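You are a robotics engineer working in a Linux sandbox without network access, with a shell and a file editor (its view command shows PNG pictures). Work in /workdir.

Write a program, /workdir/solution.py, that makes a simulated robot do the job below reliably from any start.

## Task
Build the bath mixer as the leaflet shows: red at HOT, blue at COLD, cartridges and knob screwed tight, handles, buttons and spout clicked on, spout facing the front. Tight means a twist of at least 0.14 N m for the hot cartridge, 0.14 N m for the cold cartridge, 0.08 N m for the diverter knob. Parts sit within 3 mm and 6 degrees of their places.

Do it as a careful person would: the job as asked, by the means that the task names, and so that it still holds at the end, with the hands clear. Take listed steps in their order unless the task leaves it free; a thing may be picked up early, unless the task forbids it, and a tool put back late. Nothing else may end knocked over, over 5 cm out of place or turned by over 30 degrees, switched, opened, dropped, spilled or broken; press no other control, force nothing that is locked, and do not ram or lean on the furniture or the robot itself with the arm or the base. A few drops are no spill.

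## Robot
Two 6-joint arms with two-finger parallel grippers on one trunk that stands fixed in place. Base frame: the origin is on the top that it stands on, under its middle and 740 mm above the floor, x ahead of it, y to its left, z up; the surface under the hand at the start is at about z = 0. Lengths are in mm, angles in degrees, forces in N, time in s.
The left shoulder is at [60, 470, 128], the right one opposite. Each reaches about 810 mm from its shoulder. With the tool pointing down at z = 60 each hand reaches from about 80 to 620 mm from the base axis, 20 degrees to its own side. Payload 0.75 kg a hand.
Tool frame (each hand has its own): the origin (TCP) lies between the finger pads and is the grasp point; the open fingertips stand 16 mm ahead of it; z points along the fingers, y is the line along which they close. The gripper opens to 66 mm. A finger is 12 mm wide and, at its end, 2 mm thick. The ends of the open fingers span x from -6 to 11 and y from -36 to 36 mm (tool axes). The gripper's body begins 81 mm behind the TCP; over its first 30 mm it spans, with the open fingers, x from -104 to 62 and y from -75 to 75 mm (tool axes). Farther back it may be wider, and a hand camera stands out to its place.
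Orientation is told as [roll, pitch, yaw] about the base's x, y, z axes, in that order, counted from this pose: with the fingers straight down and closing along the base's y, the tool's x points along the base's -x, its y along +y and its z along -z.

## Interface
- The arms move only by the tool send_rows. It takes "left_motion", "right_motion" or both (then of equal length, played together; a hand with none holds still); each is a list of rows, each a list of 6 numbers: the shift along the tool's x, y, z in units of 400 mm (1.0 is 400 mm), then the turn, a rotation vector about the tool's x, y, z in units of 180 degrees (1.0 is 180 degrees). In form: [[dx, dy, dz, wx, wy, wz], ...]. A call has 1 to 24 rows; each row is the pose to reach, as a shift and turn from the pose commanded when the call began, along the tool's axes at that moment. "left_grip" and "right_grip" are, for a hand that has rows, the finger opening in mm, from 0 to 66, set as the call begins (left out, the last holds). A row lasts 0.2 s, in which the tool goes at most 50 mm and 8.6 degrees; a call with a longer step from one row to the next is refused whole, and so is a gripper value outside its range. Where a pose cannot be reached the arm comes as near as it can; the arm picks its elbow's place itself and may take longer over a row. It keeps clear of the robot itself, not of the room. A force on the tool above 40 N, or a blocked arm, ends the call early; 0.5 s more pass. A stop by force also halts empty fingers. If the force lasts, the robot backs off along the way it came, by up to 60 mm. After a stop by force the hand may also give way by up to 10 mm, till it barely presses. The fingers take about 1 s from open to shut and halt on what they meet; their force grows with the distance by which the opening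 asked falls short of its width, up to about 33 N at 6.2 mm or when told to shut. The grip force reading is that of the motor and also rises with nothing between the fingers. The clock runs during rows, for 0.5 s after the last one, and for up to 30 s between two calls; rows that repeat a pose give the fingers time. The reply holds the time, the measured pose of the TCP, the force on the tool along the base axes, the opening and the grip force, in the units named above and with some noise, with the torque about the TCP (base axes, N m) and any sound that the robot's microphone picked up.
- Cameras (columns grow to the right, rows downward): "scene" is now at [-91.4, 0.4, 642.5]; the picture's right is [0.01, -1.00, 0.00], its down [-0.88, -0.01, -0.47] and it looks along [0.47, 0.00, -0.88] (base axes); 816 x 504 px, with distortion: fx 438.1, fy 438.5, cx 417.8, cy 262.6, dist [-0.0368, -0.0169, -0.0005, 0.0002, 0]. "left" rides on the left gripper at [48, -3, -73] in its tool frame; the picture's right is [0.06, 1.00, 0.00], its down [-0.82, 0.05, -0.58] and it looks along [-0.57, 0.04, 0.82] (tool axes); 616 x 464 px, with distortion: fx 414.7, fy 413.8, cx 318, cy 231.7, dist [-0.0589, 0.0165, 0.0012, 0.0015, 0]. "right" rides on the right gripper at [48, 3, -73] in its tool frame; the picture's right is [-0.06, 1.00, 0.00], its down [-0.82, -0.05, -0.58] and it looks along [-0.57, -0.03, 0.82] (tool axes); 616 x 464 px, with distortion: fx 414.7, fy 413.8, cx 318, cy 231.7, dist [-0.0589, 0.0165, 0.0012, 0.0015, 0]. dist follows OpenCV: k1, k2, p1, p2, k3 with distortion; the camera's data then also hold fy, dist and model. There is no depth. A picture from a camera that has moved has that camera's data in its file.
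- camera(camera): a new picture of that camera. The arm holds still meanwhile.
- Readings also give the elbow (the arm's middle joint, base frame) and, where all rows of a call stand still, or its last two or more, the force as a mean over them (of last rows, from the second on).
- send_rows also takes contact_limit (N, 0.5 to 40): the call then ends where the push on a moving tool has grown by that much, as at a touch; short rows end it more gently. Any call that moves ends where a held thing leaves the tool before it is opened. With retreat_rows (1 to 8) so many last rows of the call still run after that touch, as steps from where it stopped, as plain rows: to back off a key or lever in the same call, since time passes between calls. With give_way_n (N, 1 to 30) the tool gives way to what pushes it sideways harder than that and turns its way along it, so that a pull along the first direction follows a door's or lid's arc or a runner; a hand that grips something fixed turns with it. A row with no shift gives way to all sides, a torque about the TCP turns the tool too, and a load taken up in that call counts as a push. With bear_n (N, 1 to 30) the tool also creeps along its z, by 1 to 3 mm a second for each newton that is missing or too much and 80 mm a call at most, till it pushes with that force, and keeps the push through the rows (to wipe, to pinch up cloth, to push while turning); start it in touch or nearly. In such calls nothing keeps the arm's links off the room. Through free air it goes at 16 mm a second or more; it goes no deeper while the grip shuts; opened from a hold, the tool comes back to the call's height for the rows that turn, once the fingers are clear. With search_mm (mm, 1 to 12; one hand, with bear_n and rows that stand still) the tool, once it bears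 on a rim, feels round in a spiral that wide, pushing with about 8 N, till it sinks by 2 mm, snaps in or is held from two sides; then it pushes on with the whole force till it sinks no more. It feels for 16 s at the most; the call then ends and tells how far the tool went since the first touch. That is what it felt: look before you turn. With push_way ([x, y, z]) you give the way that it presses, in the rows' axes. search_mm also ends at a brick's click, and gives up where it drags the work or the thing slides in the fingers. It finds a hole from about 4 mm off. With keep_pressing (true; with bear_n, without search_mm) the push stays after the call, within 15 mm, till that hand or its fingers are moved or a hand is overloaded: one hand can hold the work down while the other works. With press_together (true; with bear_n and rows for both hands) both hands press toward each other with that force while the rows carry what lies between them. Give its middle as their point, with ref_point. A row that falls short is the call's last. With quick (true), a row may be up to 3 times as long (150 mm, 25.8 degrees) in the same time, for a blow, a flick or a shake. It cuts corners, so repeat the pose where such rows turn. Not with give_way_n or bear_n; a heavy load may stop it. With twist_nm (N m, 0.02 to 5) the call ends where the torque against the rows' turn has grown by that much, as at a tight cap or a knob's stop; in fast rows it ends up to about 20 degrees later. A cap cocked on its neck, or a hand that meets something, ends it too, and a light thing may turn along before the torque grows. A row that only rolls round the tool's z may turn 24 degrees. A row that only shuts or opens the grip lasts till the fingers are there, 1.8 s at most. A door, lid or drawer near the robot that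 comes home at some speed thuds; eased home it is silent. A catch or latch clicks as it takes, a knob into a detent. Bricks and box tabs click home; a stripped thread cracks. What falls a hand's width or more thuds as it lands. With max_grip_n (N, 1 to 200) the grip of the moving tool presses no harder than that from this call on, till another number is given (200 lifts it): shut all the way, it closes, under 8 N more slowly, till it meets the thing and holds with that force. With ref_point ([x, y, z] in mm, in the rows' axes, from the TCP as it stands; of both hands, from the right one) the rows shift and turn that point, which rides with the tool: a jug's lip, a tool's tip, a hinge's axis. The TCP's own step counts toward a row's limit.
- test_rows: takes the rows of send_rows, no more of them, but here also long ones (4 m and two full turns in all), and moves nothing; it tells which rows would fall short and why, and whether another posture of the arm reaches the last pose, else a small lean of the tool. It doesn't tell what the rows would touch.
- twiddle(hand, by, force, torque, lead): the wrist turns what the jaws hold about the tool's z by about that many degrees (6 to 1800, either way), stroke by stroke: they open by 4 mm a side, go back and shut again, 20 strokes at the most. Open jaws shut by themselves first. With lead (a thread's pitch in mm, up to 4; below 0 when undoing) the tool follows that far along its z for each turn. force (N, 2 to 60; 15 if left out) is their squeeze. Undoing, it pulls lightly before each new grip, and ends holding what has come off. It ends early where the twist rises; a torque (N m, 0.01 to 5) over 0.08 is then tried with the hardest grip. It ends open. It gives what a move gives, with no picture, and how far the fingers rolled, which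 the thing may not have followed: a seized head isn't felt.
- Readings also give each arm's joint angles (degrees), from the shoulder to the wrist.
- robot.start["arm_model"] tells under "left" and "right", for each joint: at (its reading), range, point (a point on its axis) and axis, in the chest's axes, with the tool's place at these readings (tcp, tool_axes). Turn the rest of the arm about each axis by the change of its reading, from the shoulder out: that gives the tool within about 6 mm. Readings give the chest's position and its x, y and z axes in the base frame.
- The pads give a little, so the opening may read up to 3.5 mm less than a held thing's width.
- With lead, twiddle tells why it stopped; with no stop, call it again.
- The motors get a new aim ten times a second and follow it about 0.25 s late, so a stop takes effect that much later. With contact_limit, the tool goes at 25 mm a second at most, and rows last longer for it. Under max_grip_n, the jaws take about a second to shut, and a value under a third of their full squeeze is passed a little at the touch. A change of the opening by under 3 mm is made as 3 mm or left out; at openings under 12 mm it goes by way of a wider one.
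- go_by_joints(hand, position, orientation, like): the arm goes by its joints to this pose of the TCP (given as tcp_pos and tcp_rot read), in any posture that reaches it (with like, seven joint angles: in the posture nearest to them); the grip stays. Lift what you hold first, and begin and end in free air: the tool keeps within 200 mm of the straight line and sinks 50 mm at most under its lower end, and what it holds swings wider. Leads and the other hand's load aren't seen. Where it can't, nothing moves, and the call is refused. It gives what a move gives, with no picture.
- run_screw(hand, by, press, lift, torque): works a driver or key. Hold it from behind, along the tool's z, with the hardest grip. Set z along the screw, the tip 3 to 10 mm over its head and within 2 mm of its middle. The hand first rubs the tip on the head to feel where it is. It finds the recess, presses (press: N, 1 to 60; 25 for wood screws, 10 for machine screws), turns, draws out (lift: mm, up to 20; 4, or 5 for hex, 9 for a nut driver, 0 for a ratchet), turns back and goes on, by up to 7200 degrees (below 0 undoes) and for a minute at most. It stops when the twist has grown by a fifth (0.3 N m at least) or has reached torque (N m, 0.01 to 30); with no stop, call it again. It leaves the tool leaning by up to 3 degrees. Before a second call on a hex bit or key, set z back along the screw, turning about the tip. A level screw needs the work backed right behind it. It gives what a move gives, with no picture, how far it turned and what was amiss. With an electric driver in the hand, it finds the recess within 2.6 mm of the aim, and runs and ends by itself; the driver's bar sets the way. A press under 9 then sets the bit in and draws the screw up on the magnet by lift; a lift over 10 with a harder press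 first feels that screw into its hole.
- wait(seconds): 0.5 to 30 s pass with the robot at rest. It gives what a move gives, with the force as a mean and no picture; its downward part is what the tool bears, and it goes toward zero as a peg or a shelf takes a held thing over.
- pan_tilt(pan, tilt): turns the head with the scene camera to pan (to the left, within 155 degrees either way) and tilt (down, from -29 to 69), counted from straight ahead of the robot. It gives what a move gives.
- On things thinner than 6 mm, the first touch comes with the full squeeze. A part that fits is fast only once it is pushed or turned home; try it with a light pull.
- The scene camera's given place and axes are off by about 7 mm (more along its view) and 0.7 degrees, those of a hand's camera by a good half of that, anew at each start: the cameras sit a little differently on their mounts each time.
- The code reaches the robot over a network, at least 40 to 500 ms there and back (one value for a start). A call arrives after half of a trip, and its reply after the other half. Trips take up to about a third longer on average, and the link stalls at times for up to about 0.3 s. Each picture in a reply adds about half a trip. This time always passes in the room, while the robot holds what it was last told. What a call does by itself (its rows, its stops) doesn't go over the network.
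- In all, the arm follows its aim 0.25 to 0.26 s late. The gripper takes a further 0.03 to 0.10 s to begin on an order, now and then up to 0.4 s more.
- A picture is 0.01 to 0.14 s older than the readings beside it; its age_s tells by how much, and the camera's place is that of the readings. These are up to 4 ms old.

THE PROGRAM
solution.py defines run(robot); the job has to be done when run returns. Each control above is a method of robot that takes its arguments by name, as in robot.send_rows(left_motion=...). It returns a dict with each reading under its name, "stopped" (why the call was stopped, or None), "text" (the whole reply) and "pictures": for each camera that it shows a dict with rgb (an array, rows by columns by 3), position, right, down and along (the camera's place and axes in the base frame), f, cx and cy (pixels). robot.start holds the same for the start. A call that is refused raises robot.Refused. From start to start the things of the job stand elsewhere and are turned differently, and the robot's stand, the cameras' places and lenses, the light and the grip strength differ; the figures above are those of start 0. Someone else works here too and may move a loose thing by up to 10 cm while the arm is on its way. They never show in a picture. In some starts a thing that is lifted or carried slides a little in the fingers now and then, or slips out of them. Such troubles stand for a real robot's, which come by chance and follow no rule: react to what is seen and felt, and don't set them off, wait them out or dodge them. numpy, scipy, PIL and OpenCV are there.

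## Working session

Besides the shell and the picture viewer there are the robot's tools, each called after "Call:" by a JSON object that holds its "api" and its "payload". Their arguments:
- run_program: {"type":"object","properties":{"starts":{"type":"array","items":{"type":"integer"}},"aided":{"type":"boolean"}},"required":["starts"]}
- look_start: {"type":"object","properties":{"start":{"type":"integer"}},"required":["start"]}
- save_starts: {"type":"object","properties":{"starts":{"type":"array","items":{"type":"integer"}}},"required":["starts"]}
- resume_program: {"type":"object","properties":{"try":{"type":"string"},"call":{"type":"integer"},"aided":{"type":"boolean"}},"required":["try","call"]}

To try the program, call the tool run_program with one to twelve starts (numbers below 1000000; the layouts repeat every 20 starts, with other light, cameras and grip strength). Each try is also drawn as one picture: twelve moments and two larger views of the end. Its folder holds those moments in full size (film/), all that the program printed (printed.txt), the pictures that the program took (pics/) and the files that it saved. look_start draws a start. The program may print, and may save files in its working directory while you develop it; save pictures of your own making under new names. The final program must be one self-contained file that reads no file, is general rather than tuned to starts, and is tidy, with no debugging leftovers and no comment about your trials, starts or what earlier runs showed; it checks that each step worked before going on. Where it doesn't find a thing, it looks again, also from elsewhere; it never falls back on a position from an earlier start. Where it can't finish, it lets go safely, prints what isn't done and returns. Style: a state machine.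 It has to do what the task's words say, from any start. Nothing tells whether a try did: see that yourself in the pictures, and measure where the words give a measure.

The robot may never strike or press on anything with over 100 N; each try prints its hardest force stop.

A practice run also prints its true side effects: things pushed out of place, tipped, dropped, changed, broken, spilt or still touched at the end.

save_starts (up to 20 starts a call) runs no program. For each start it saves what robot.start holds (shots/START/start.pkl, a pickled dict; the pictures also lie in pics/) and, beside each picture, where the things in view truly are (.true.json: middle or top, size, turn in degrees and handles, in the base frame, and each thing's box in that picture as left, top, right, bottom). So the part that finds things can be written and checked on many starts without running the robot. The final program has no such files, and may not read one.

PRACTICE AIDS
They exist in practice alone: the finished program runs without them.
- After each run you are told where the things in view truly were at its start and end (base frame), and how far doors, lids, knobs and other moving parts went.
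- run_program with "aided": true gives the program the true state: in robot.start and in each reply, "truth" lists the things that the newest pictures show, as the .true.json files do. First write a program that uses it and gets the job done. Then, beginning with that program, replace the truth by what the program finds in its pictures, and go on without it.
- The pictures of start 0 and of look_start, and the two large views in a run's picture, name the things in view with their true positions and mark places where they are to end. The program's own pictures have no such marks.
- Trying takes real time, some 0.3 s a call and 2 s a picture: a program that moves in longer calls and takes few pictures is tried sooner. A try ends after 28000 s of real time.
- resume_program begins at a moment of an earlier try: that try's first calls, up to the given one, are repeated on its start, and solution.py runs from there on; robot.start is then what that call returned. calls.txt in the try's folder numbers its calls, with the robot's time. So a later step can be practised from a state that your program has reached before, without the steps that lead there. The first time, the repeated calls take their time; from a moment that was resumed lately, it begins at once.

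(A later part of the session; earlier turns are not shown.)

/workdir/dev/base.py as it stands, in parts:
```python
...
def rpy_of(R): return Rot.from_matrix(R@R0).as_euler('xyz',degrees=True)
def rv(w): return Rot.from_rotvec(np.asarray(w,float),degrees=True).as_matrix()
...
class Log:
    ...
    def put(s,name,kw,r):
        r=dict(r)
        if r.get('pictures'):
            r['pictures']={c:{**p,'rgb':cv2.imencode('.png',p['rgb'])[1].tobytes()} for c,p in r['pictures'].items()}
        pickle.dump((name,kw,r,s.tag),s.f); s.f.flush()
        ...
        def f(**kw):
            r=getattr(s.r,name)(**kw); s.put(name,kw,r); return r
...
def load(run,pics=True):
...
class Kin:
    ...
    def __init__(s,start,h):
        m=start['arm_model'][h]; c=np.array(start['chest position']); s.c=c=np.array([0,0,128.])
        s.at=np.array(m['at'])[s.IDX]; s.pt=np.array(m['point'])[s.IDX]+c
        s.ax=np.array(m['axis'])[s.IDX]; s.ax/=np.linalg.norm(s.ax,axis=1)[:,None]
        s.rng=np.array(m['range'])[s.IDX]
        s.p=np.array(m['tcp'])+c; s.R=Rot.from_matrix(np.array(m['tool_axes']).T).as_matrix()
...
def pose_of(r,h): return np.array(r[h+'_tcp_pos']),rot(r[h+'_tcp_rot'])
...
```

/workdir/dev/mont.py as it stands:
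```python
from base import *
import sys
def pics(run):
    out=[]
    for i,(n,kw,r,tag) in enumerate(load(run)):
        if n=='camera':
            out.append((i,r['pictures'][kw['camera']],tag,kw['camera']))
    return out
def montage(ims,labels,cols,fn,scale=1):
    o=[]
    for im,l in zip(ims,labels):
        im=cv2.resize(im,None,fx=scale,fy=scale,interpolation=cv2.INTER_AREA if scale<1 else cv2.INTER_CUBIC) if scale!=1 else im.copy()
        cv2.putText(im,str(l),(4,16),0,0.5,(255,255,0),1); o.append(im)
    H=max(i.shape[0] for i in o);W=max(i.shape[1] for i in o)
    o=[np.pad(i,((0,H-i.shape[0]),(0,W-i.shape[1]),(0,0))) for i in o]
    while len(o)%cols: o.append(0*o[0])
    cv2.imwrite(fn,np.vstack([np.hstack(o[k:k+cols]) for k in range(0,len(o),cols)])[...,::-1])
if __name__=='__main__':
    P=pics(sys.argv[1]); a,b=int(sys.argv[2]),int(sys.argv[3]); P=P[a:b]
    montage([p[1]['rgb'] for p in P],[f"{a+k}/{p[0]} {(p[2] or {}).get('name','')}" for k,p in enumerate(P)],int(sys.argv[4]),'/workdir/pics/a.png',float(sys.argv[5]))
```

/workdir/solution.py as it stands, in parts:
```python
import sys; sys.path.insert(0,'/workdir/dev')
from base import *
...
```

View /workdir/pics/b.png

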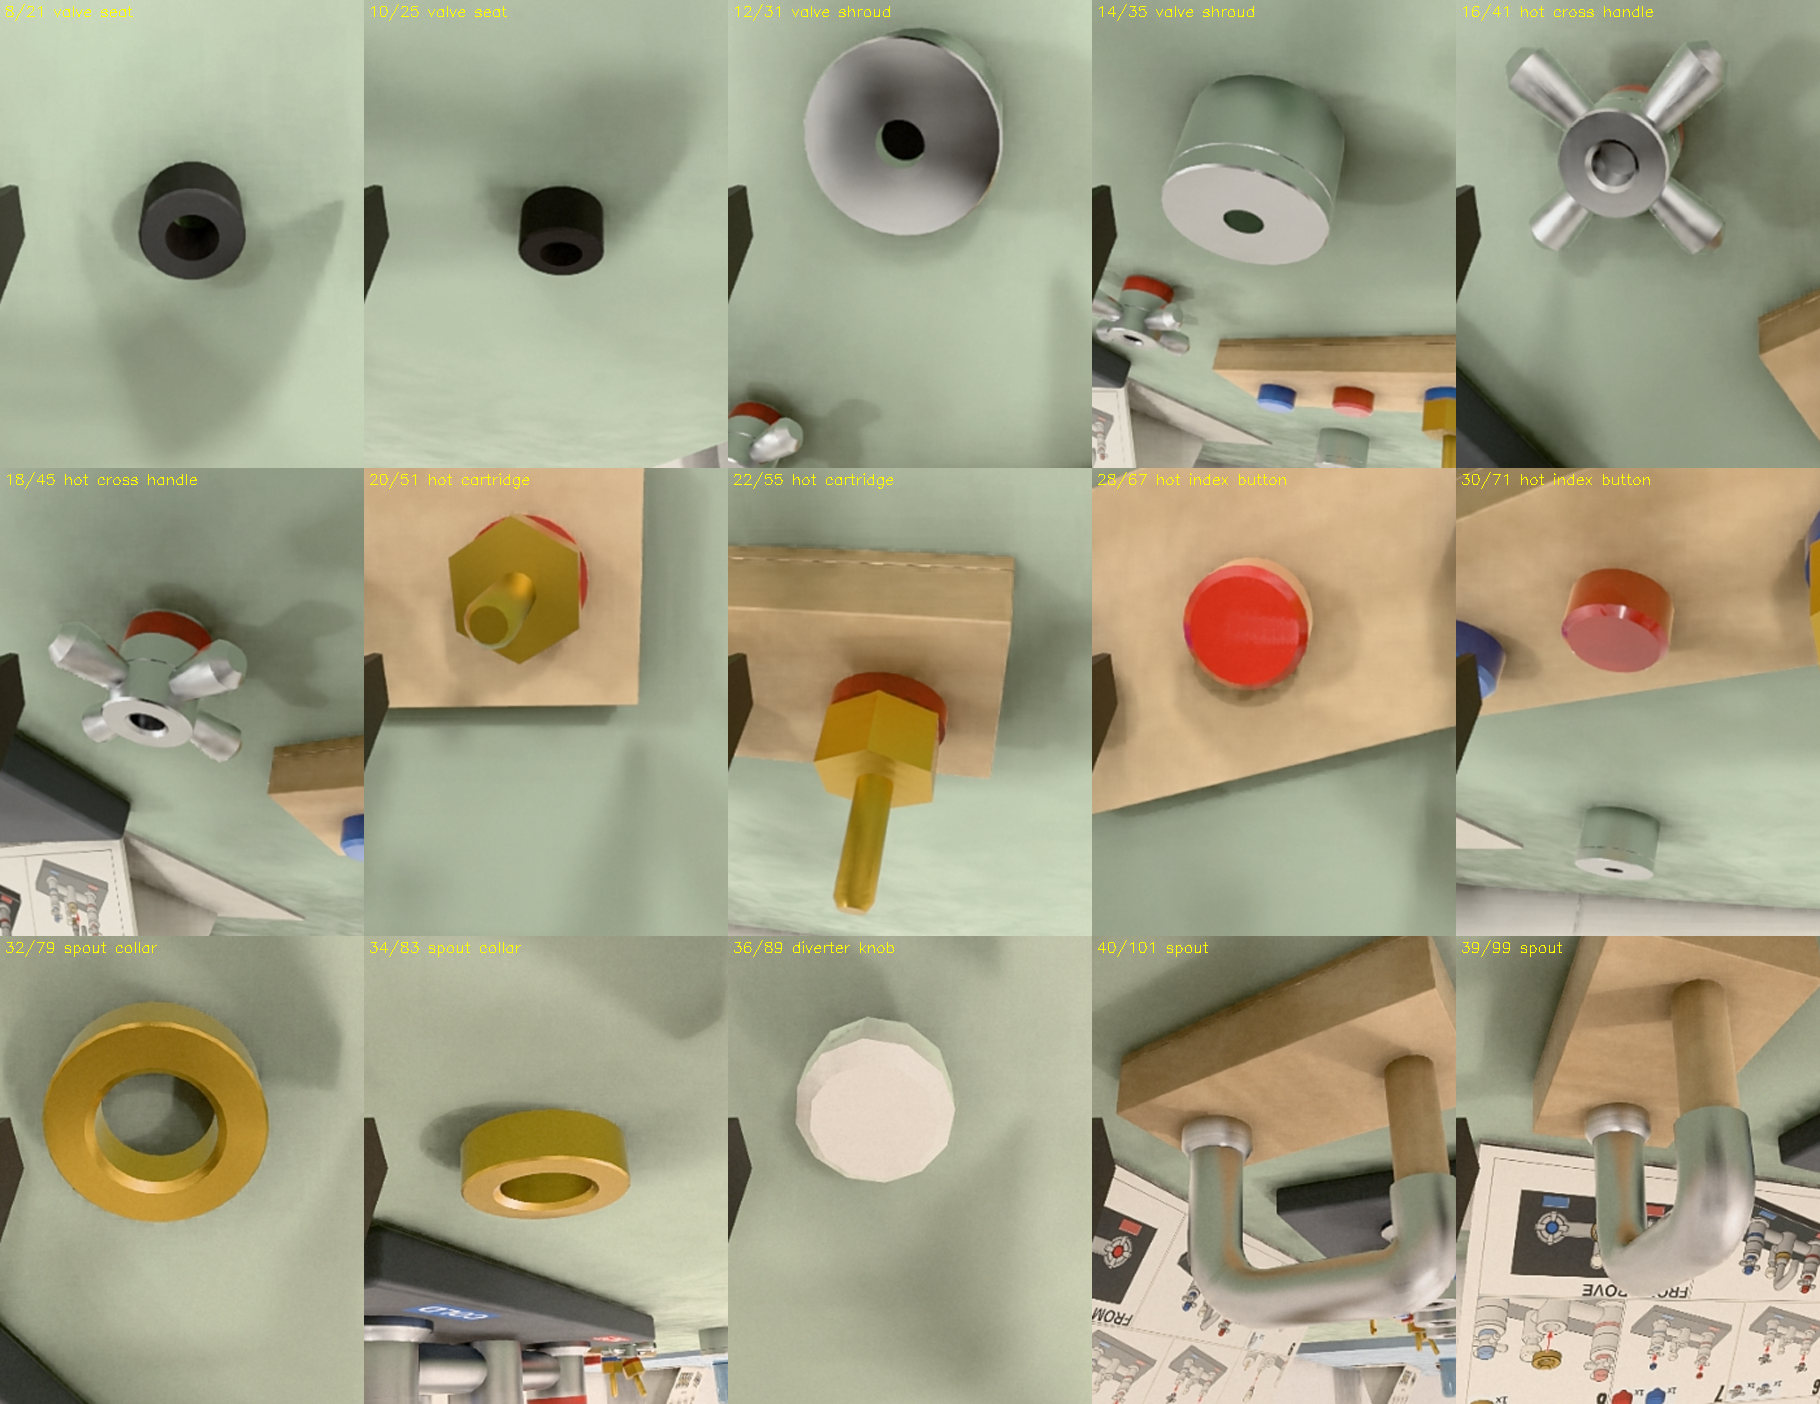

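View /workdir/pics/a.png

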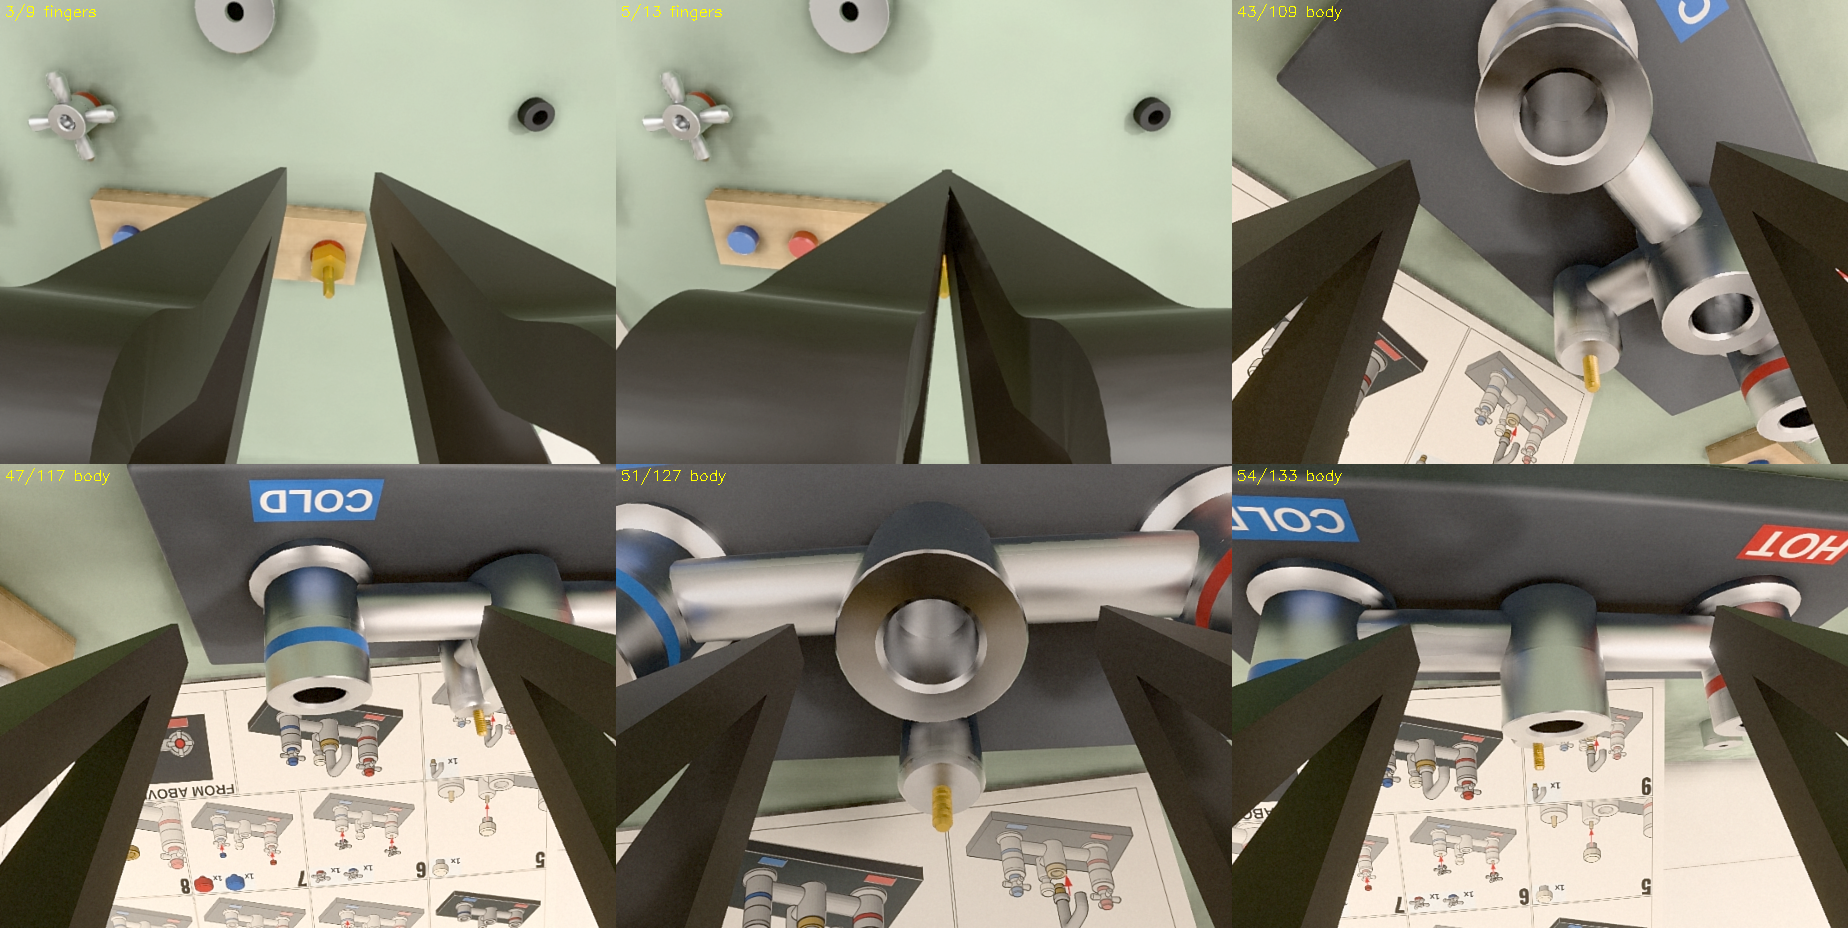

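```bash
cd /workdir/dev; cat > vis0.py <<'E'
from base import *
from scipy.optimize import least_squares
class View:
    def __init__(s,pic):
        s.rgb=pic['rgb']; s.c=np.array(pic['position'],float)
        s.R=Rot.from_matrix(np.array([pic['right'],pic['down'],pic['along']]).T).as_matrix()
        s.f=np.array([pic['f'],pic['fy']]); s.pp=np.array([pic['cx'],pic['cy']]); s.d=np.array(pic['dist'],float)
        s.K=np.array([[s.f[0],0,s.pp[0]],[0,s.f[1],s.pp[1]],[0,0,1]])
        s.img=cv2.GaussianBlur(s.rgb.astype(np.float32),(0,0),0.8); s.H,s.W=s.rgb.shape[:2]; s._E=None
        s.mask=np.ones((s.H,s.W),bool)
    def pix(s,Q):
        z=np.maximum(Q[...,2],1.); x=np.clip(Q[...,0]/z,-1.6,1.6); y=np.clip(Q[...,1]/z,-1.6,1.6); r2=np.minimum(x*x+y*y,2); k1,k2,p1,p2,k3=s.d
        g=1+r2*(k1+r2*(k2+r2*k3))
        return np.stack([x*g+2*p1*x*y+p2*(r2+2*x*x),y*g+p1*(r2+2*y*y)+2*p2*x*y],-1)*s.f+s.pp
    def proj(s,P,R=None,c=None):
        return s.pix((np.asarray(P,float)-(s.c if c is None else c))@(s.R if R is None else R))
    def ray(s,uv):
        n=cv2.undistortPoints(np.array(uv,float).reshape(-1,1,2),s.K,s.d).reshape(-1,2)
        return np.c_[n,np.ones(len(n))]@s.R.T
    def at(s,uv,z):
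        d=s.ray(uv); return s.c+d*((z-s.c[2])/d[:,2])[:,None]
    def energy(s):
        if s._E is None:
            gx=cv2.Sobel(s.img,-1,1,0)/8; gy=cv2.Sobel(s.img,-1,0,1)/8
            a=(gx*gx).mean(2);b=(gx*gy).mean(2);c=(gy*gy).mean(2); E=[]
            for k in range(12):
                t=k*np.pi/12; m=a*np.cos(t)**2+2*b*np.cos(t)*np.sin(t)+c*np.sin(t)**2
                m=np.maximum(m,0); e=np.maximum(np.sqrt(m)-2*np.sqrt(np.maximum(a+c-m,0))-0.5,0)
                E.append((e/(e+3)*s.mask).astype(np.float32))
            s._E=E
        return s._E
    def inside(s,uv,m=3):
        ok=(uv[:,0]>m)&(uv[:,0]<s.W-1-m)&(uv[:,1]>m)&(uv[:,1]<s.H-1-m)
        ok[ok]=s.mask[np.round(uv[ok,1]).astype(int),np.round(uv[ok,0]).astype(int)]
        return ok
    def edges(s,uv,n,w,sig=None):
        t=np.arange(-w-1,w+1.01,0.5); tg=np.c_[-n[:,1],n[:,0]]; pr=0
        for o in (-1,0,1):
            p=(uv+o*tg)[:,None]+t[None,:,None]*n[:,None]
            pr=pr+cv2.remap(s.img,p[...,0].astype(np.float32),p[...,1].astype(np.float32),cv2.INTER_CUBIC,borderMode=cv2.BORDER_REPLICATE)/3
        g=np.sqrt(((pr[:,2:]-pr[:,:-2])**2).mean(2)); t=t[1:-1]
        pk=np.zeros_like(g); c=g[:,1:-1]; pk[:,1:-1]=c*((c>=g[:,:-2])&(c>g[:,2:]))
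        sc=pk/(pk+4)*np.exp(-0.5*(t/(sig or w*0.7))**2)
        k=np.clip(sc.argmax(1),1,len(t)-2); i=np.arange(len(k)); a,b,c=g[i,k-1],g[i,k],g[i,k+1]
        d=t[k]+0.5*np.clip(0.5*(a-c)/np.minimum(a-2*b+c,-1e-6),-1,1)
        return d,pk[i,k]
def normals(v,P,T,R=None,c=None):
    uv=v.proj(P,R,c); t=v.proj(P+0.1*T,R,c)-uv; t/=np.linalg.norm(t,axis=1)[:,None]+1e-12
    return uv,np.c_[t[:,1],-t[:,0]]
def circle(c,r,n=48,a0=0,a1=360):
    a=np.radians(a0+(a1-a0)*(np.arange(n)+.5)/n); u=np.c_[np.cos(a),np.sin(a),0*a]
    return np.asarray(c)+r*u,np.c_[-u[:,1],u[:,0],0*a]
def seg(a,b,n=12,trim=0.06):
    a=np.array(a,float);b=np.array(b,float); t=np.linspace(trim,1-trim,n)[:,None]
    return a+t*(b-a),np.tile((b-a)/np.linalg.norm(b-a),(n,1))
def poly(V,n=12):
    return cat([seg(V[i],V[(i+1)%len(V)],n) for i in range(len(V))])
def cat(L): return np.vstack([l[0] for l in L]),np.vstack([l[1] for l in L])
def blocked(P,eye,cyls):
    """points hidden from eye by finite cylinders (a,b,r)"""
    hid=np.zeros(len(P),bool); D=eye-P; D=D/np.linalg.norm(D,axis=1)[:,None]
    for a,b,r in cyls:
        a=np.array(a,float);u=np.array(b,float)-a;L=np.linalg.norm(u);u/=L
        o=P-a; oz=o@u; dz=D@u; op=o-oz[:,None]*u; dp=D-dz[:,None]*u
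        A=(dp*dp).sum(1)+1e-12;B=(op*dp).sum(1);C=(op*op).sum(1)-r*r; disc=B*B-A*C; sq=np.sqrt(np.maximum(disc,0))
        dz=np.where(np.abs(dz)<1e-9,1e-9,dz); z0=-oz/dz; z1=(L-oz)/dz
        t0=np.maximum(np.maximum((-B-sq)/A,np.minimum(z0,z1)),0); t1=np.minimum((-B+sq)/A,np.maximum(z0,z1))
        hid|=(disc>0)&(t1-t0>1.5)
    return hid
def shift_scores(E,uv,n,W):
    k=np.round(np.arctan2(n[:,1],n[:,0])*12/np.pi).astype(int)%12; S=np.zeros((2*W+1,2*W+1),np.float32)
    for (x,y),j in zip(np.round(uv).astype(int),k): S+=E[j][y:y+2*W+1,x:x+2*W+1]
    return S
def draw(v,uv,col=(0,255,0),z=1,im=None):
    if im is None: im=cv2.resize(v.rgb,None,fx=z,fy=z,interpolation=cv2.INTER_CUBIC)
    for p in (uv+.5)*z-.5:
        if abs(p).max()<5000: cv2.circle(im,(int(p[0]*16),int(p[1]*16)),12,col,-1,cv2.LINE_AA,4)
    return im
def shot(i,cam): 
    return pickle.load(open(f'/workdir/shots/{i}/start.pkl','rb'))['pictures'][cam]
E
python3 - <<'E'
import sys; sys.path.insert(0,'/workdir/dev')
from vis0 import *
v=View(shot(0,'scene'))
im=cv2.resize(v.rgb[170:275,375:585],None,fx=6,fy=6,interpolation=cv2.INTER_CUBIC)
for x in range(380,585,10): cv2.putText(im,str(x),((x-375)*6-10,12),0,.4,(255,0,0)); cv2.line(im,((x-375)*6+3,14),((x-375)*6+3,24),(255,0,0))
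for y in range(180,275,10): cv2.putText(im,str(y),(0,(y-170)*6+6),0,.4,(255,0,0))
cv2.imwrite('/workdir/pics/a.png',im[...,::-1])
for z in (66,72): print(v.at([[424,208],[482,208],[540,208],[479,186]],z)-[320,-100,0])
print(v.at([[411,247],[438,257],[521,247],[549,257],[389,189],[387,261],[572,260],[559,189]],18)-[320,-100,0])
E
```

```text
[[ -1.04  92.88  66.  ]
 [ -0.42  -0.2   66.  ]
 [  0.34 -93.72  66.  ]
 [ 43.88   1.89  66.  ]]
[[ -5.31  92.96  72.  ]
 [ -4.7    0.85  72.  ]
 [ -3.95 -91.7   72.  ]
 [ 39.14   2.92  72.  ]]
[[ -45.41  113.79   18.  ]
 [ -64.03   69.5    18.  ]
 [ -44.3   -68.19   18.  ]
 [ -62.96 -112.21   18.  ]
 [  74.04  154.62   18.  ]
 [ -71.94  152.4    18.  ]
 [ -68.33 -149.29   18.  ]
 [  76.42 -149.51   18.  ]]
```

View /workdir/pics/a.png

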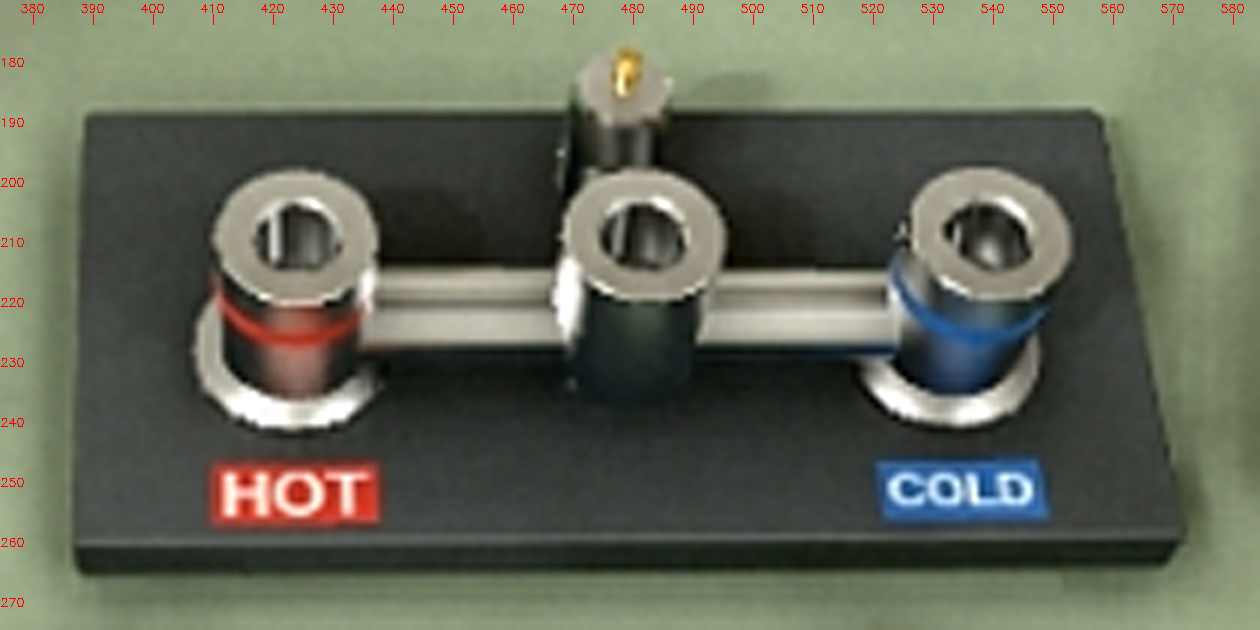

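```bash
cd /workdir/dev; python3 - <<'E'
from mont import *
P=pics('../runs/005_start3')
L=load('../runs/005_start3',False)
o=[]
for k in (0,2,3):
    im=((P[k][1]['rgb']/255.)**0.55*255).astype(np.uint8)[140:]
    print(L[P[k][0]-1][2]['left_finger_gap'])
    im=cv2.resize(im,None,fx=1.5,fy=1.5,interpolation=cv2.INTER_CUBIC)
    for x in range(0,616,50): cv2.putText(im,str(x),(int(x*1.5)-10,12),0,.4,(255,0,0)); cv2.line(im,(int(x*1.5),14),(int(x*1.5),24),(255,0,0))
    for y in range(150,464,50): cv2.putText(im,str(y),(0,int((y-140)*1.5)+4),0,.4,(255,0,0))
    o.append(im)
im=((P[2][1]['rgb']/255.)**0.55*255).astype(np.uint8)[150:258,220:425]
im=cv2.resize(im,(924,486),interpolation=cv2.INTER_CUBIC); o.append(im)
cv2.imwrite('../pics/a.png',np.vstack([np.hstack(o[:2]),np.hstack(o[2:])])[...,::-1])
E
```

```text
66.0
35.0
20.1
```

View /workdir/pics/a.png

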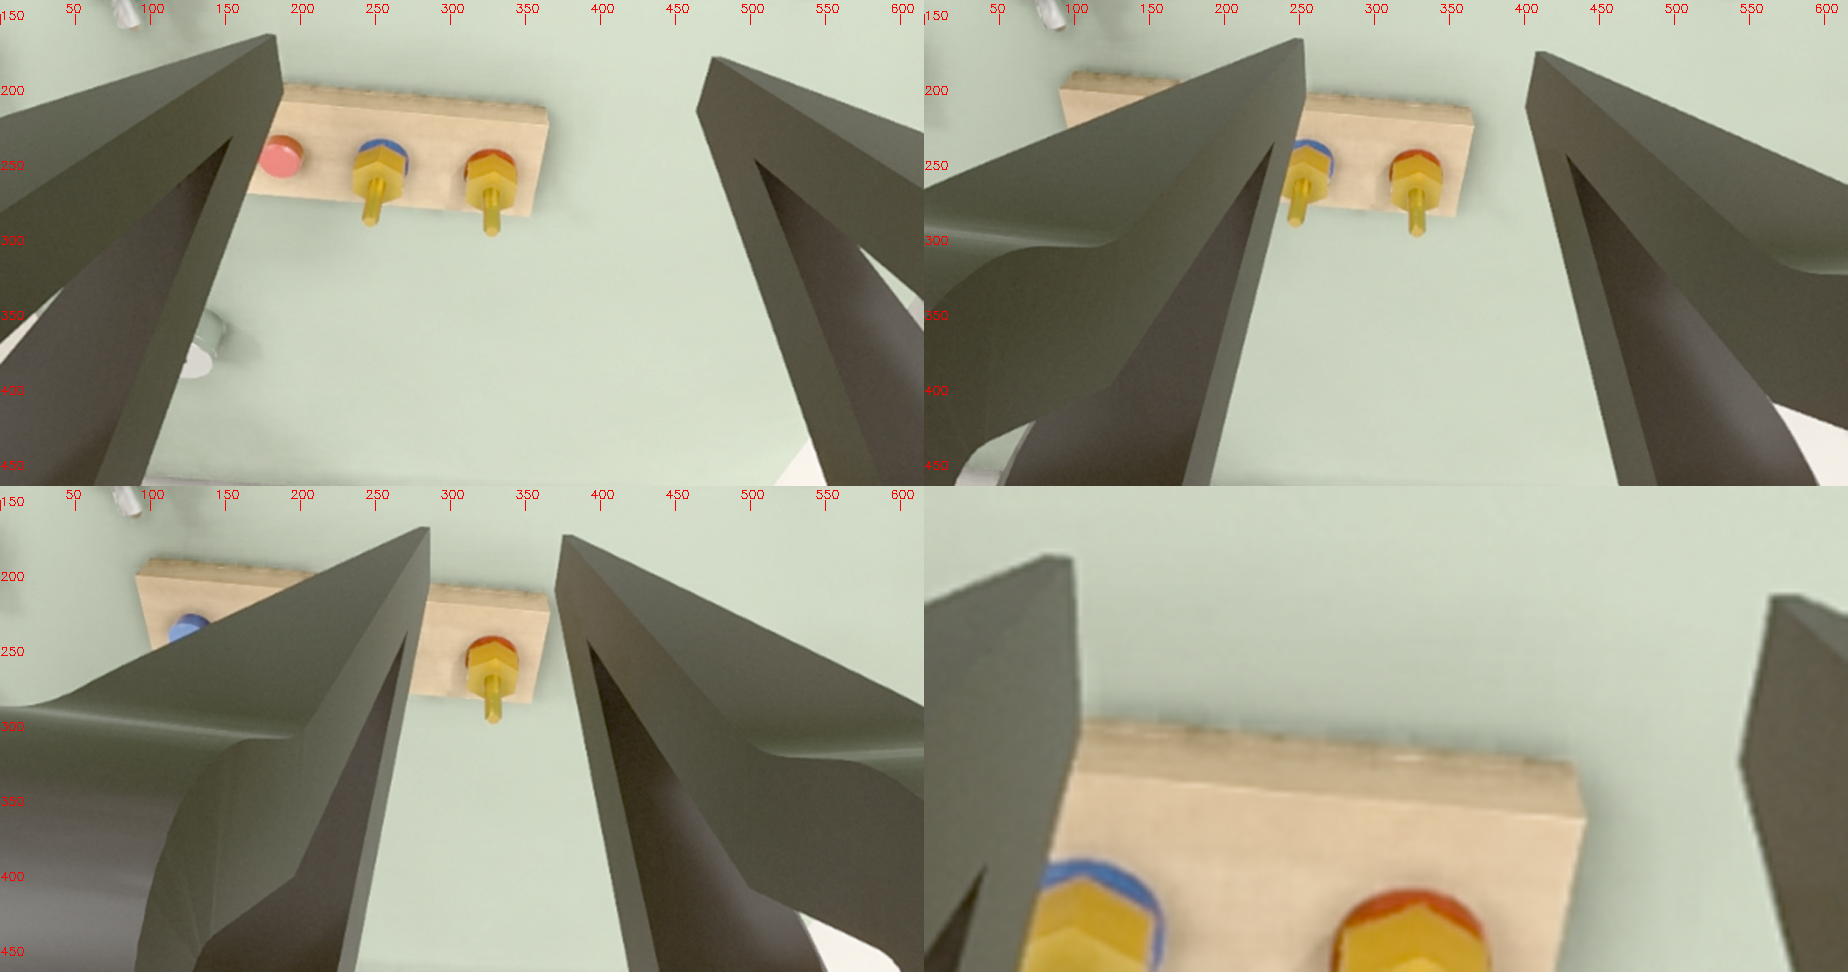

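```bash
cd /workdir/dev; cat > fing.py <<'E'
from vis0 import *
from mont import pics,montage
V=[]
def mk(pic,r,h,key):
    v=View(pic); p,R=pose_of(r,h); v.c=R.T@(v.c-p); v.R=R.T@v.R; v.gap=r[h+'_finger_gap']; v.key=key; v.h=h; return v
for i in range(20):
    st=pickle.load(open(f'/workdir/shots/{i}/start.pkl','rb'))
    for h in('left','right'):
        v=mk(st['pictures'][h],st,h,(i,h)); V.append(v)
        if i<4: print(i,h,v.c,rpy_of(v.R),v.f,v.pp,v.d)
L=load('../runs/005_start3')
for k in (3,5,7,9,11): V.append(mk(L[k][2]['pictures']['left'],L[k-1][2],'left',(3,'left')))
keys=sorted(set(v.key for v in V))
# xa,ya,za, xb,yb,zb, cy, xd,yd, xe,ye
g0=np.array([5,0,16,-6,0,16,1.5,14,12,-12,2.])
def model(g,gap):
    out=[]
    for s in(1,-1):
        def P(x,y,z): return np.array([x,s*(gap/2+y),z])
        A=P(*g[0:3]);B=P(*g[3:6]);C=P(g[0],g[1]+g[6],g[2]);D=P(g[7],g[8],-15);E=P(g[9],g[10],-15)
        out+=[seg(A,B,10,.12),seg(A,C,2,.35),seg(C,D,24,.04),seg(B,E,24,.04)]
    return cat(out)
v=V[-3]
for uv in ([253,165],[255,203],[409,174],[401,211]):
    print(v.at([uv],16))
v=V[-5]
print(v.at([[183,162],[189,201],[475,178],[464,213]],16))
for z in (-5,-15):
    print(z,V[-5].at([[0,219],[616,228],[95,464],[551,464]],z),V[-2].at([[60,270],[616,286],[235,464],[420,464]],z))
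pickle.dump(V,open('/tmp/fv.pkl','wb'))
E
python3 fing.py
```

```text
0 left [ 48.85  -2.79 -72.83] [-144.85   -0.03  -93.59] [414.7 413.8] [318.  231.7] [-0.06  0.02  0.    0.    0.  ]
0 right [ 48.78   2.3  -73.35] [-144.81    0.01  -86.7 ] [414.7 413.8] [318.  231.7] [-0.06  0.02  0.    0.    0.  ]
1 left [ 48.75  -2.98 -72.54] [-144.83   -0.01  -93.35] [414.7 413.8] [318.  231.7] [-0.06  0.02  0.    0.    0.  ]
1 right [ 49.22   2.57 -72.51] [-144.91    0.03  -86.44] [414.7 413.8] [318.  231.7] [-0.06  0.02  0.    0.    0.  ]
2 left [ 48.54  -2.98 -72.57] [-144.81   -0.07  -93.54] [414.7 413.8] [318.  231.7] [-0.06  0.02  0.    0.    0.  ]
2 right [ 48.62   2.23 -73.02] [-144.78   -0.08  -86.6 ] [414.7 413.8] [318.  231.7] [-0.06  0.02  0.    0.    0.  ]
3 left [ 48.57  -2.84 -72.71] [-144.96   -0.03  -93.39] [414.7 413.8] [318.  231.7] [-0.06  0.02  0.    0.    0.  ]
3 right [ 48.64   2.52 -73.35] [-144.9     0.01  -86.62] [414.7 413.8] [318.  231.7] [-0.06  0.02  0.    0.    0.  ]
[[  4.67 -15.58  16.  ]]
[[ -5.79 -15.37  16.  ]]
[[ 4.54 21.5  16.  ]]
[[-5.94 21.39 16.  ]]
[[  4.82 -32.23  16.  ]
 [ -5.88 -32.03  16.  ]
 [  4.73  37.51  16.  ]
 [ -5.31  37.43  16.  ]]
-5 [[   0.75  -64.33   -5.  ]
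 [   5.91   60.05   -5.  ]
 [-101.15  -71.37   -5.  ]
 [ -91.69   85.77   -5.  ]] [[-12.39 -55.68  -5.  ]
 [ -9.68  67.88  -5.  ]
 [-96.86 -22.4   -5.  ]
 [-93.    40.23  -5.  ]]
-15 [[  7.84 -55.28 -15.  ]
 [ 12.24  50.7  -15.  ]
 [-78.99 -61.28 -15.  ]
 [-70.93  72.62 -15.  ]] [[ -3.36 -47.85 -15.  ]
 [ -1.05  57.41 -15.  ]
 [-75.32 -19.5  -15.  ]
 [-72.03  33.85 -15.  ]]
```

```bash
cd /workdir/dev; cat > fing2.py <<'E'
from vis0 import *
from mont import pics,montage
V=pickle.load(open('/tmp/fv.pkl','rb'))
print(set((tuple(v.f),tuple(v.pp),tuple(v.d)) for v in V))
for h in('left','right'):
    c=np.mean([v.c for v in V if v.h==h],0); R=Rot.from_matrix([v.R for v in V if v.h==h]).mean().as_matrix(); print(h,c,np.std([v.c for v in V if v.h==h],0),R.T.round(4).tolist())
    for v in V:
        if v.h==h: v.c=c.copy(); v.R=R.copy()
keys=sorted(set(v.key for v in V))
g=np.array([5,1,16,-6,1,16,1.5,12,20,-10,2.])
def model(g,gap):
    out=[]
    for s in(1,-1):
        def P(x,y,z): return np.array([x,s*(gap/2+y),z])
        A=P(*g[0:3]);B=P(*g[3:6]);C=P(g[0],g[1]+g[6],g[2]);D=P(g[7],g[8],-15);E=P(g[9],g[10],-45)
        out+=[seg(A,B,10,.12),seg(A,C,2,.35),seg(C,D,24,.04),seg(B,E,24,.04)]
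    return cat(out)
X={k:np.zeros(6) for k in keys}
def pose(v,x): return rv(x[3:])@v.R,v.c+x[:3]
def assoc(v,w):
    R,c=pose(v,X[v.key]); P,T=model(g,v.gap); uv,n=normals(v,P,T,R,c); ok=v.inside(uv)
    d,s=v.edges(uv,n,w); ok&=s>3
    return ok,(uv+n*d[:,None])[ok],n[ok]
def solve(Vs,w,fg):
    global g
    A=[assoc(v,w) for v in Vs]; ks=sorted(set(v.key for v in Vs))
    def res(p):
        gg=p[:11]; r=[(gg-g)*(0.01 if fg else 100),[(gg[2]-16)*30]]
        for v,(ok,q,n) in zip(Vs,A):
            x=p[11+6*ks.index(v.key):][:6]; e=((v.proj(model(gg,v.gap)[0][ok],*pose(v,x))-q)*n).sum(1)/0.4
            r.append(e/np.sqrt(1+np.abs(e)/2)/2)
        r.append((p[11:].reshape(-1,6)/[2,2,3,.3,.3,.3]).ravel())
        return np.concatenate(r)
    o=least_squares(res,np.r_[g,np.concatenate([X[k] for k in ks])],max_nfev=8); g=o.x[:11]
    for i,k in enumerate(ks): X[k]=o.x[11+6*i:][:6]
    print(w,g,np.sqrt(np.mean(o.fun**2)))
X[(3,'left')][1]=-2.8
for w in (40,30,20,10,5,3): solve(V[-5:],w,True)
for v in V[:40]:
    best=[]
    W=30; E=[np.pad(cv2.GaussianBlur(e,(0,0),1.5),W) for e in v.energy()]; v._E=None
    for dz in range(-9,10,2):
        c=v.c+dz*v.R[:,2]; P,T=model(g,v.gap); uv,n=normals(v,P,T,v.R,c); ok=v.inside(uv)&(P[:,2]>0)
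        S=shift_scores(E,uv[ok],n[ok],W); y,x=np.unravel_index(S.argmax(),S.shape); best.append((S.max(),dz,x-W,y-W))
    _,dz,x,y=max(best); X[v.key]=np.r_[v.R@[-x*95/415,-y*95/415,dz],0,0,0]
    for w in (6,3): 
        import io,contextlib
        with contextlib.redirect_stdout(io.StringIO()): solve([v],w,False)
for w in (3,2): solve(V,w,True)
A=np.array([np.r_[V[2*k[0]+(k[1]=='right')].R.T@X[k][:3],X[k][3:]] for k in keys]); print(A[:12],A.mean(0),A.std(0))
montage([draw(v,v.proj(model(g,v.gap)[0],*pose(v,X[v.key]))) for v in V[:3]+V[-3:]],range(6),3,'../pics/a.png')
E
time python3 fing2.py
```

```text
{((np.float64(414.7), np.float64(413.8)), (np.float64(318.0), np.float64(231.7)), (np.float64(-0.0589), np.float64(0.0165), np.float64(0.0012), np.float64(0.0015), np.float64(0.0)))}
left [ 48.62  -2.91 -72.64] [0.15 0.13 0.13] [[0.0599, 0.9982, -0.0002], [-0.8168, 0.0489, -0.5749], [-0.5739, 0.0346, 0.8182]]
right [ 48.46   2.32 -73.13] [0.23 0.18 0.21] [[-0.0598, 0.9982, 0.0003], [-0.8168, -0.0487, -0.5748], [-0.5738, -0.0346, 0.8183]]
40 [  6.88  -0.01  16.    -2.78  -0.17  15.58   1.53  13.82  13.43 -20.42   4.87] 0.3469955881956096
30 [  6.77   0.02  16.    -2.98  -0.13  15.47   1.58  13.19  15.38 -24.37   6.03] 0.3022308299694955
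20 [  6.76   0.02  16.    -3.02  -0.12  15.5    1.59  13.11  15.63 -24.51   6.08] 0.288163633328348
10 [  6.76   0.02  16.    -3.01  -0.12  15.48   1.58  13.1   15.66 -24.54   6.08] 0.2891154943449986
5 [  6.76   0.02  16.    -3.01  -0.12  15.49   1.58  13.1   15.66 -24.55   6.09] 0.2891003981199662
3 [  6.76   0.02  16.    -3.01  -0.12  15.49   1.58  13.1   15.67 -24.55   6.09] 0.29035780563893837
3 [  9.89   0.06  16.     0.13  -0.13  15.62   1.68  16.06  15.22 -22.02   6.05] 0.31583198001045154
2 [  9.89   0.07  16.     0.13  -0.13  15.59   1.64  16.05  15.22 -22.02   6.05] 0.30541907099120014
[[-1.06 -1.37 -2.1  -0.04  0.07  0.02]
 [ 6.08  4.02 -1.52  0.2  -0.13 -0.04]
 [ 0.93  2.17 -6.15 -0.27 -0.07  0.01]
 [ 3.85  4.47 -1.55  0.01  0.09  0.29]
 [-5.47 -3.52 -4.89  0.07 -0.2  -0.07]
 [-0.17  2.97  5.86  0.22 -0.42  0.59]
 [-3.05 -4.06  1.64 -0.46  0.67  0.05]
 [-1.83 -2.27  6.65  0.16 -0.17  0.22]
 [-0.37  4.86 -6.21 -0.44 -0.23  0.07]
 [ 1.73 -1.83  1.59  0.2  -0.02 -0.25]
 [ 0.66 -1.3   3.11 -0.06  0.11 -0.2 ]
 [ 1.26 -5.33 -2.67 -0.07  0.04  0.34]] [ 0.08 -0.04 -0.03 -0.1   0.    0.01] [2.08 2.87 4.1  0.25 0.21 0.25]
real	0m26.252s
user	0m29.292s
sys	0m0.200s
```

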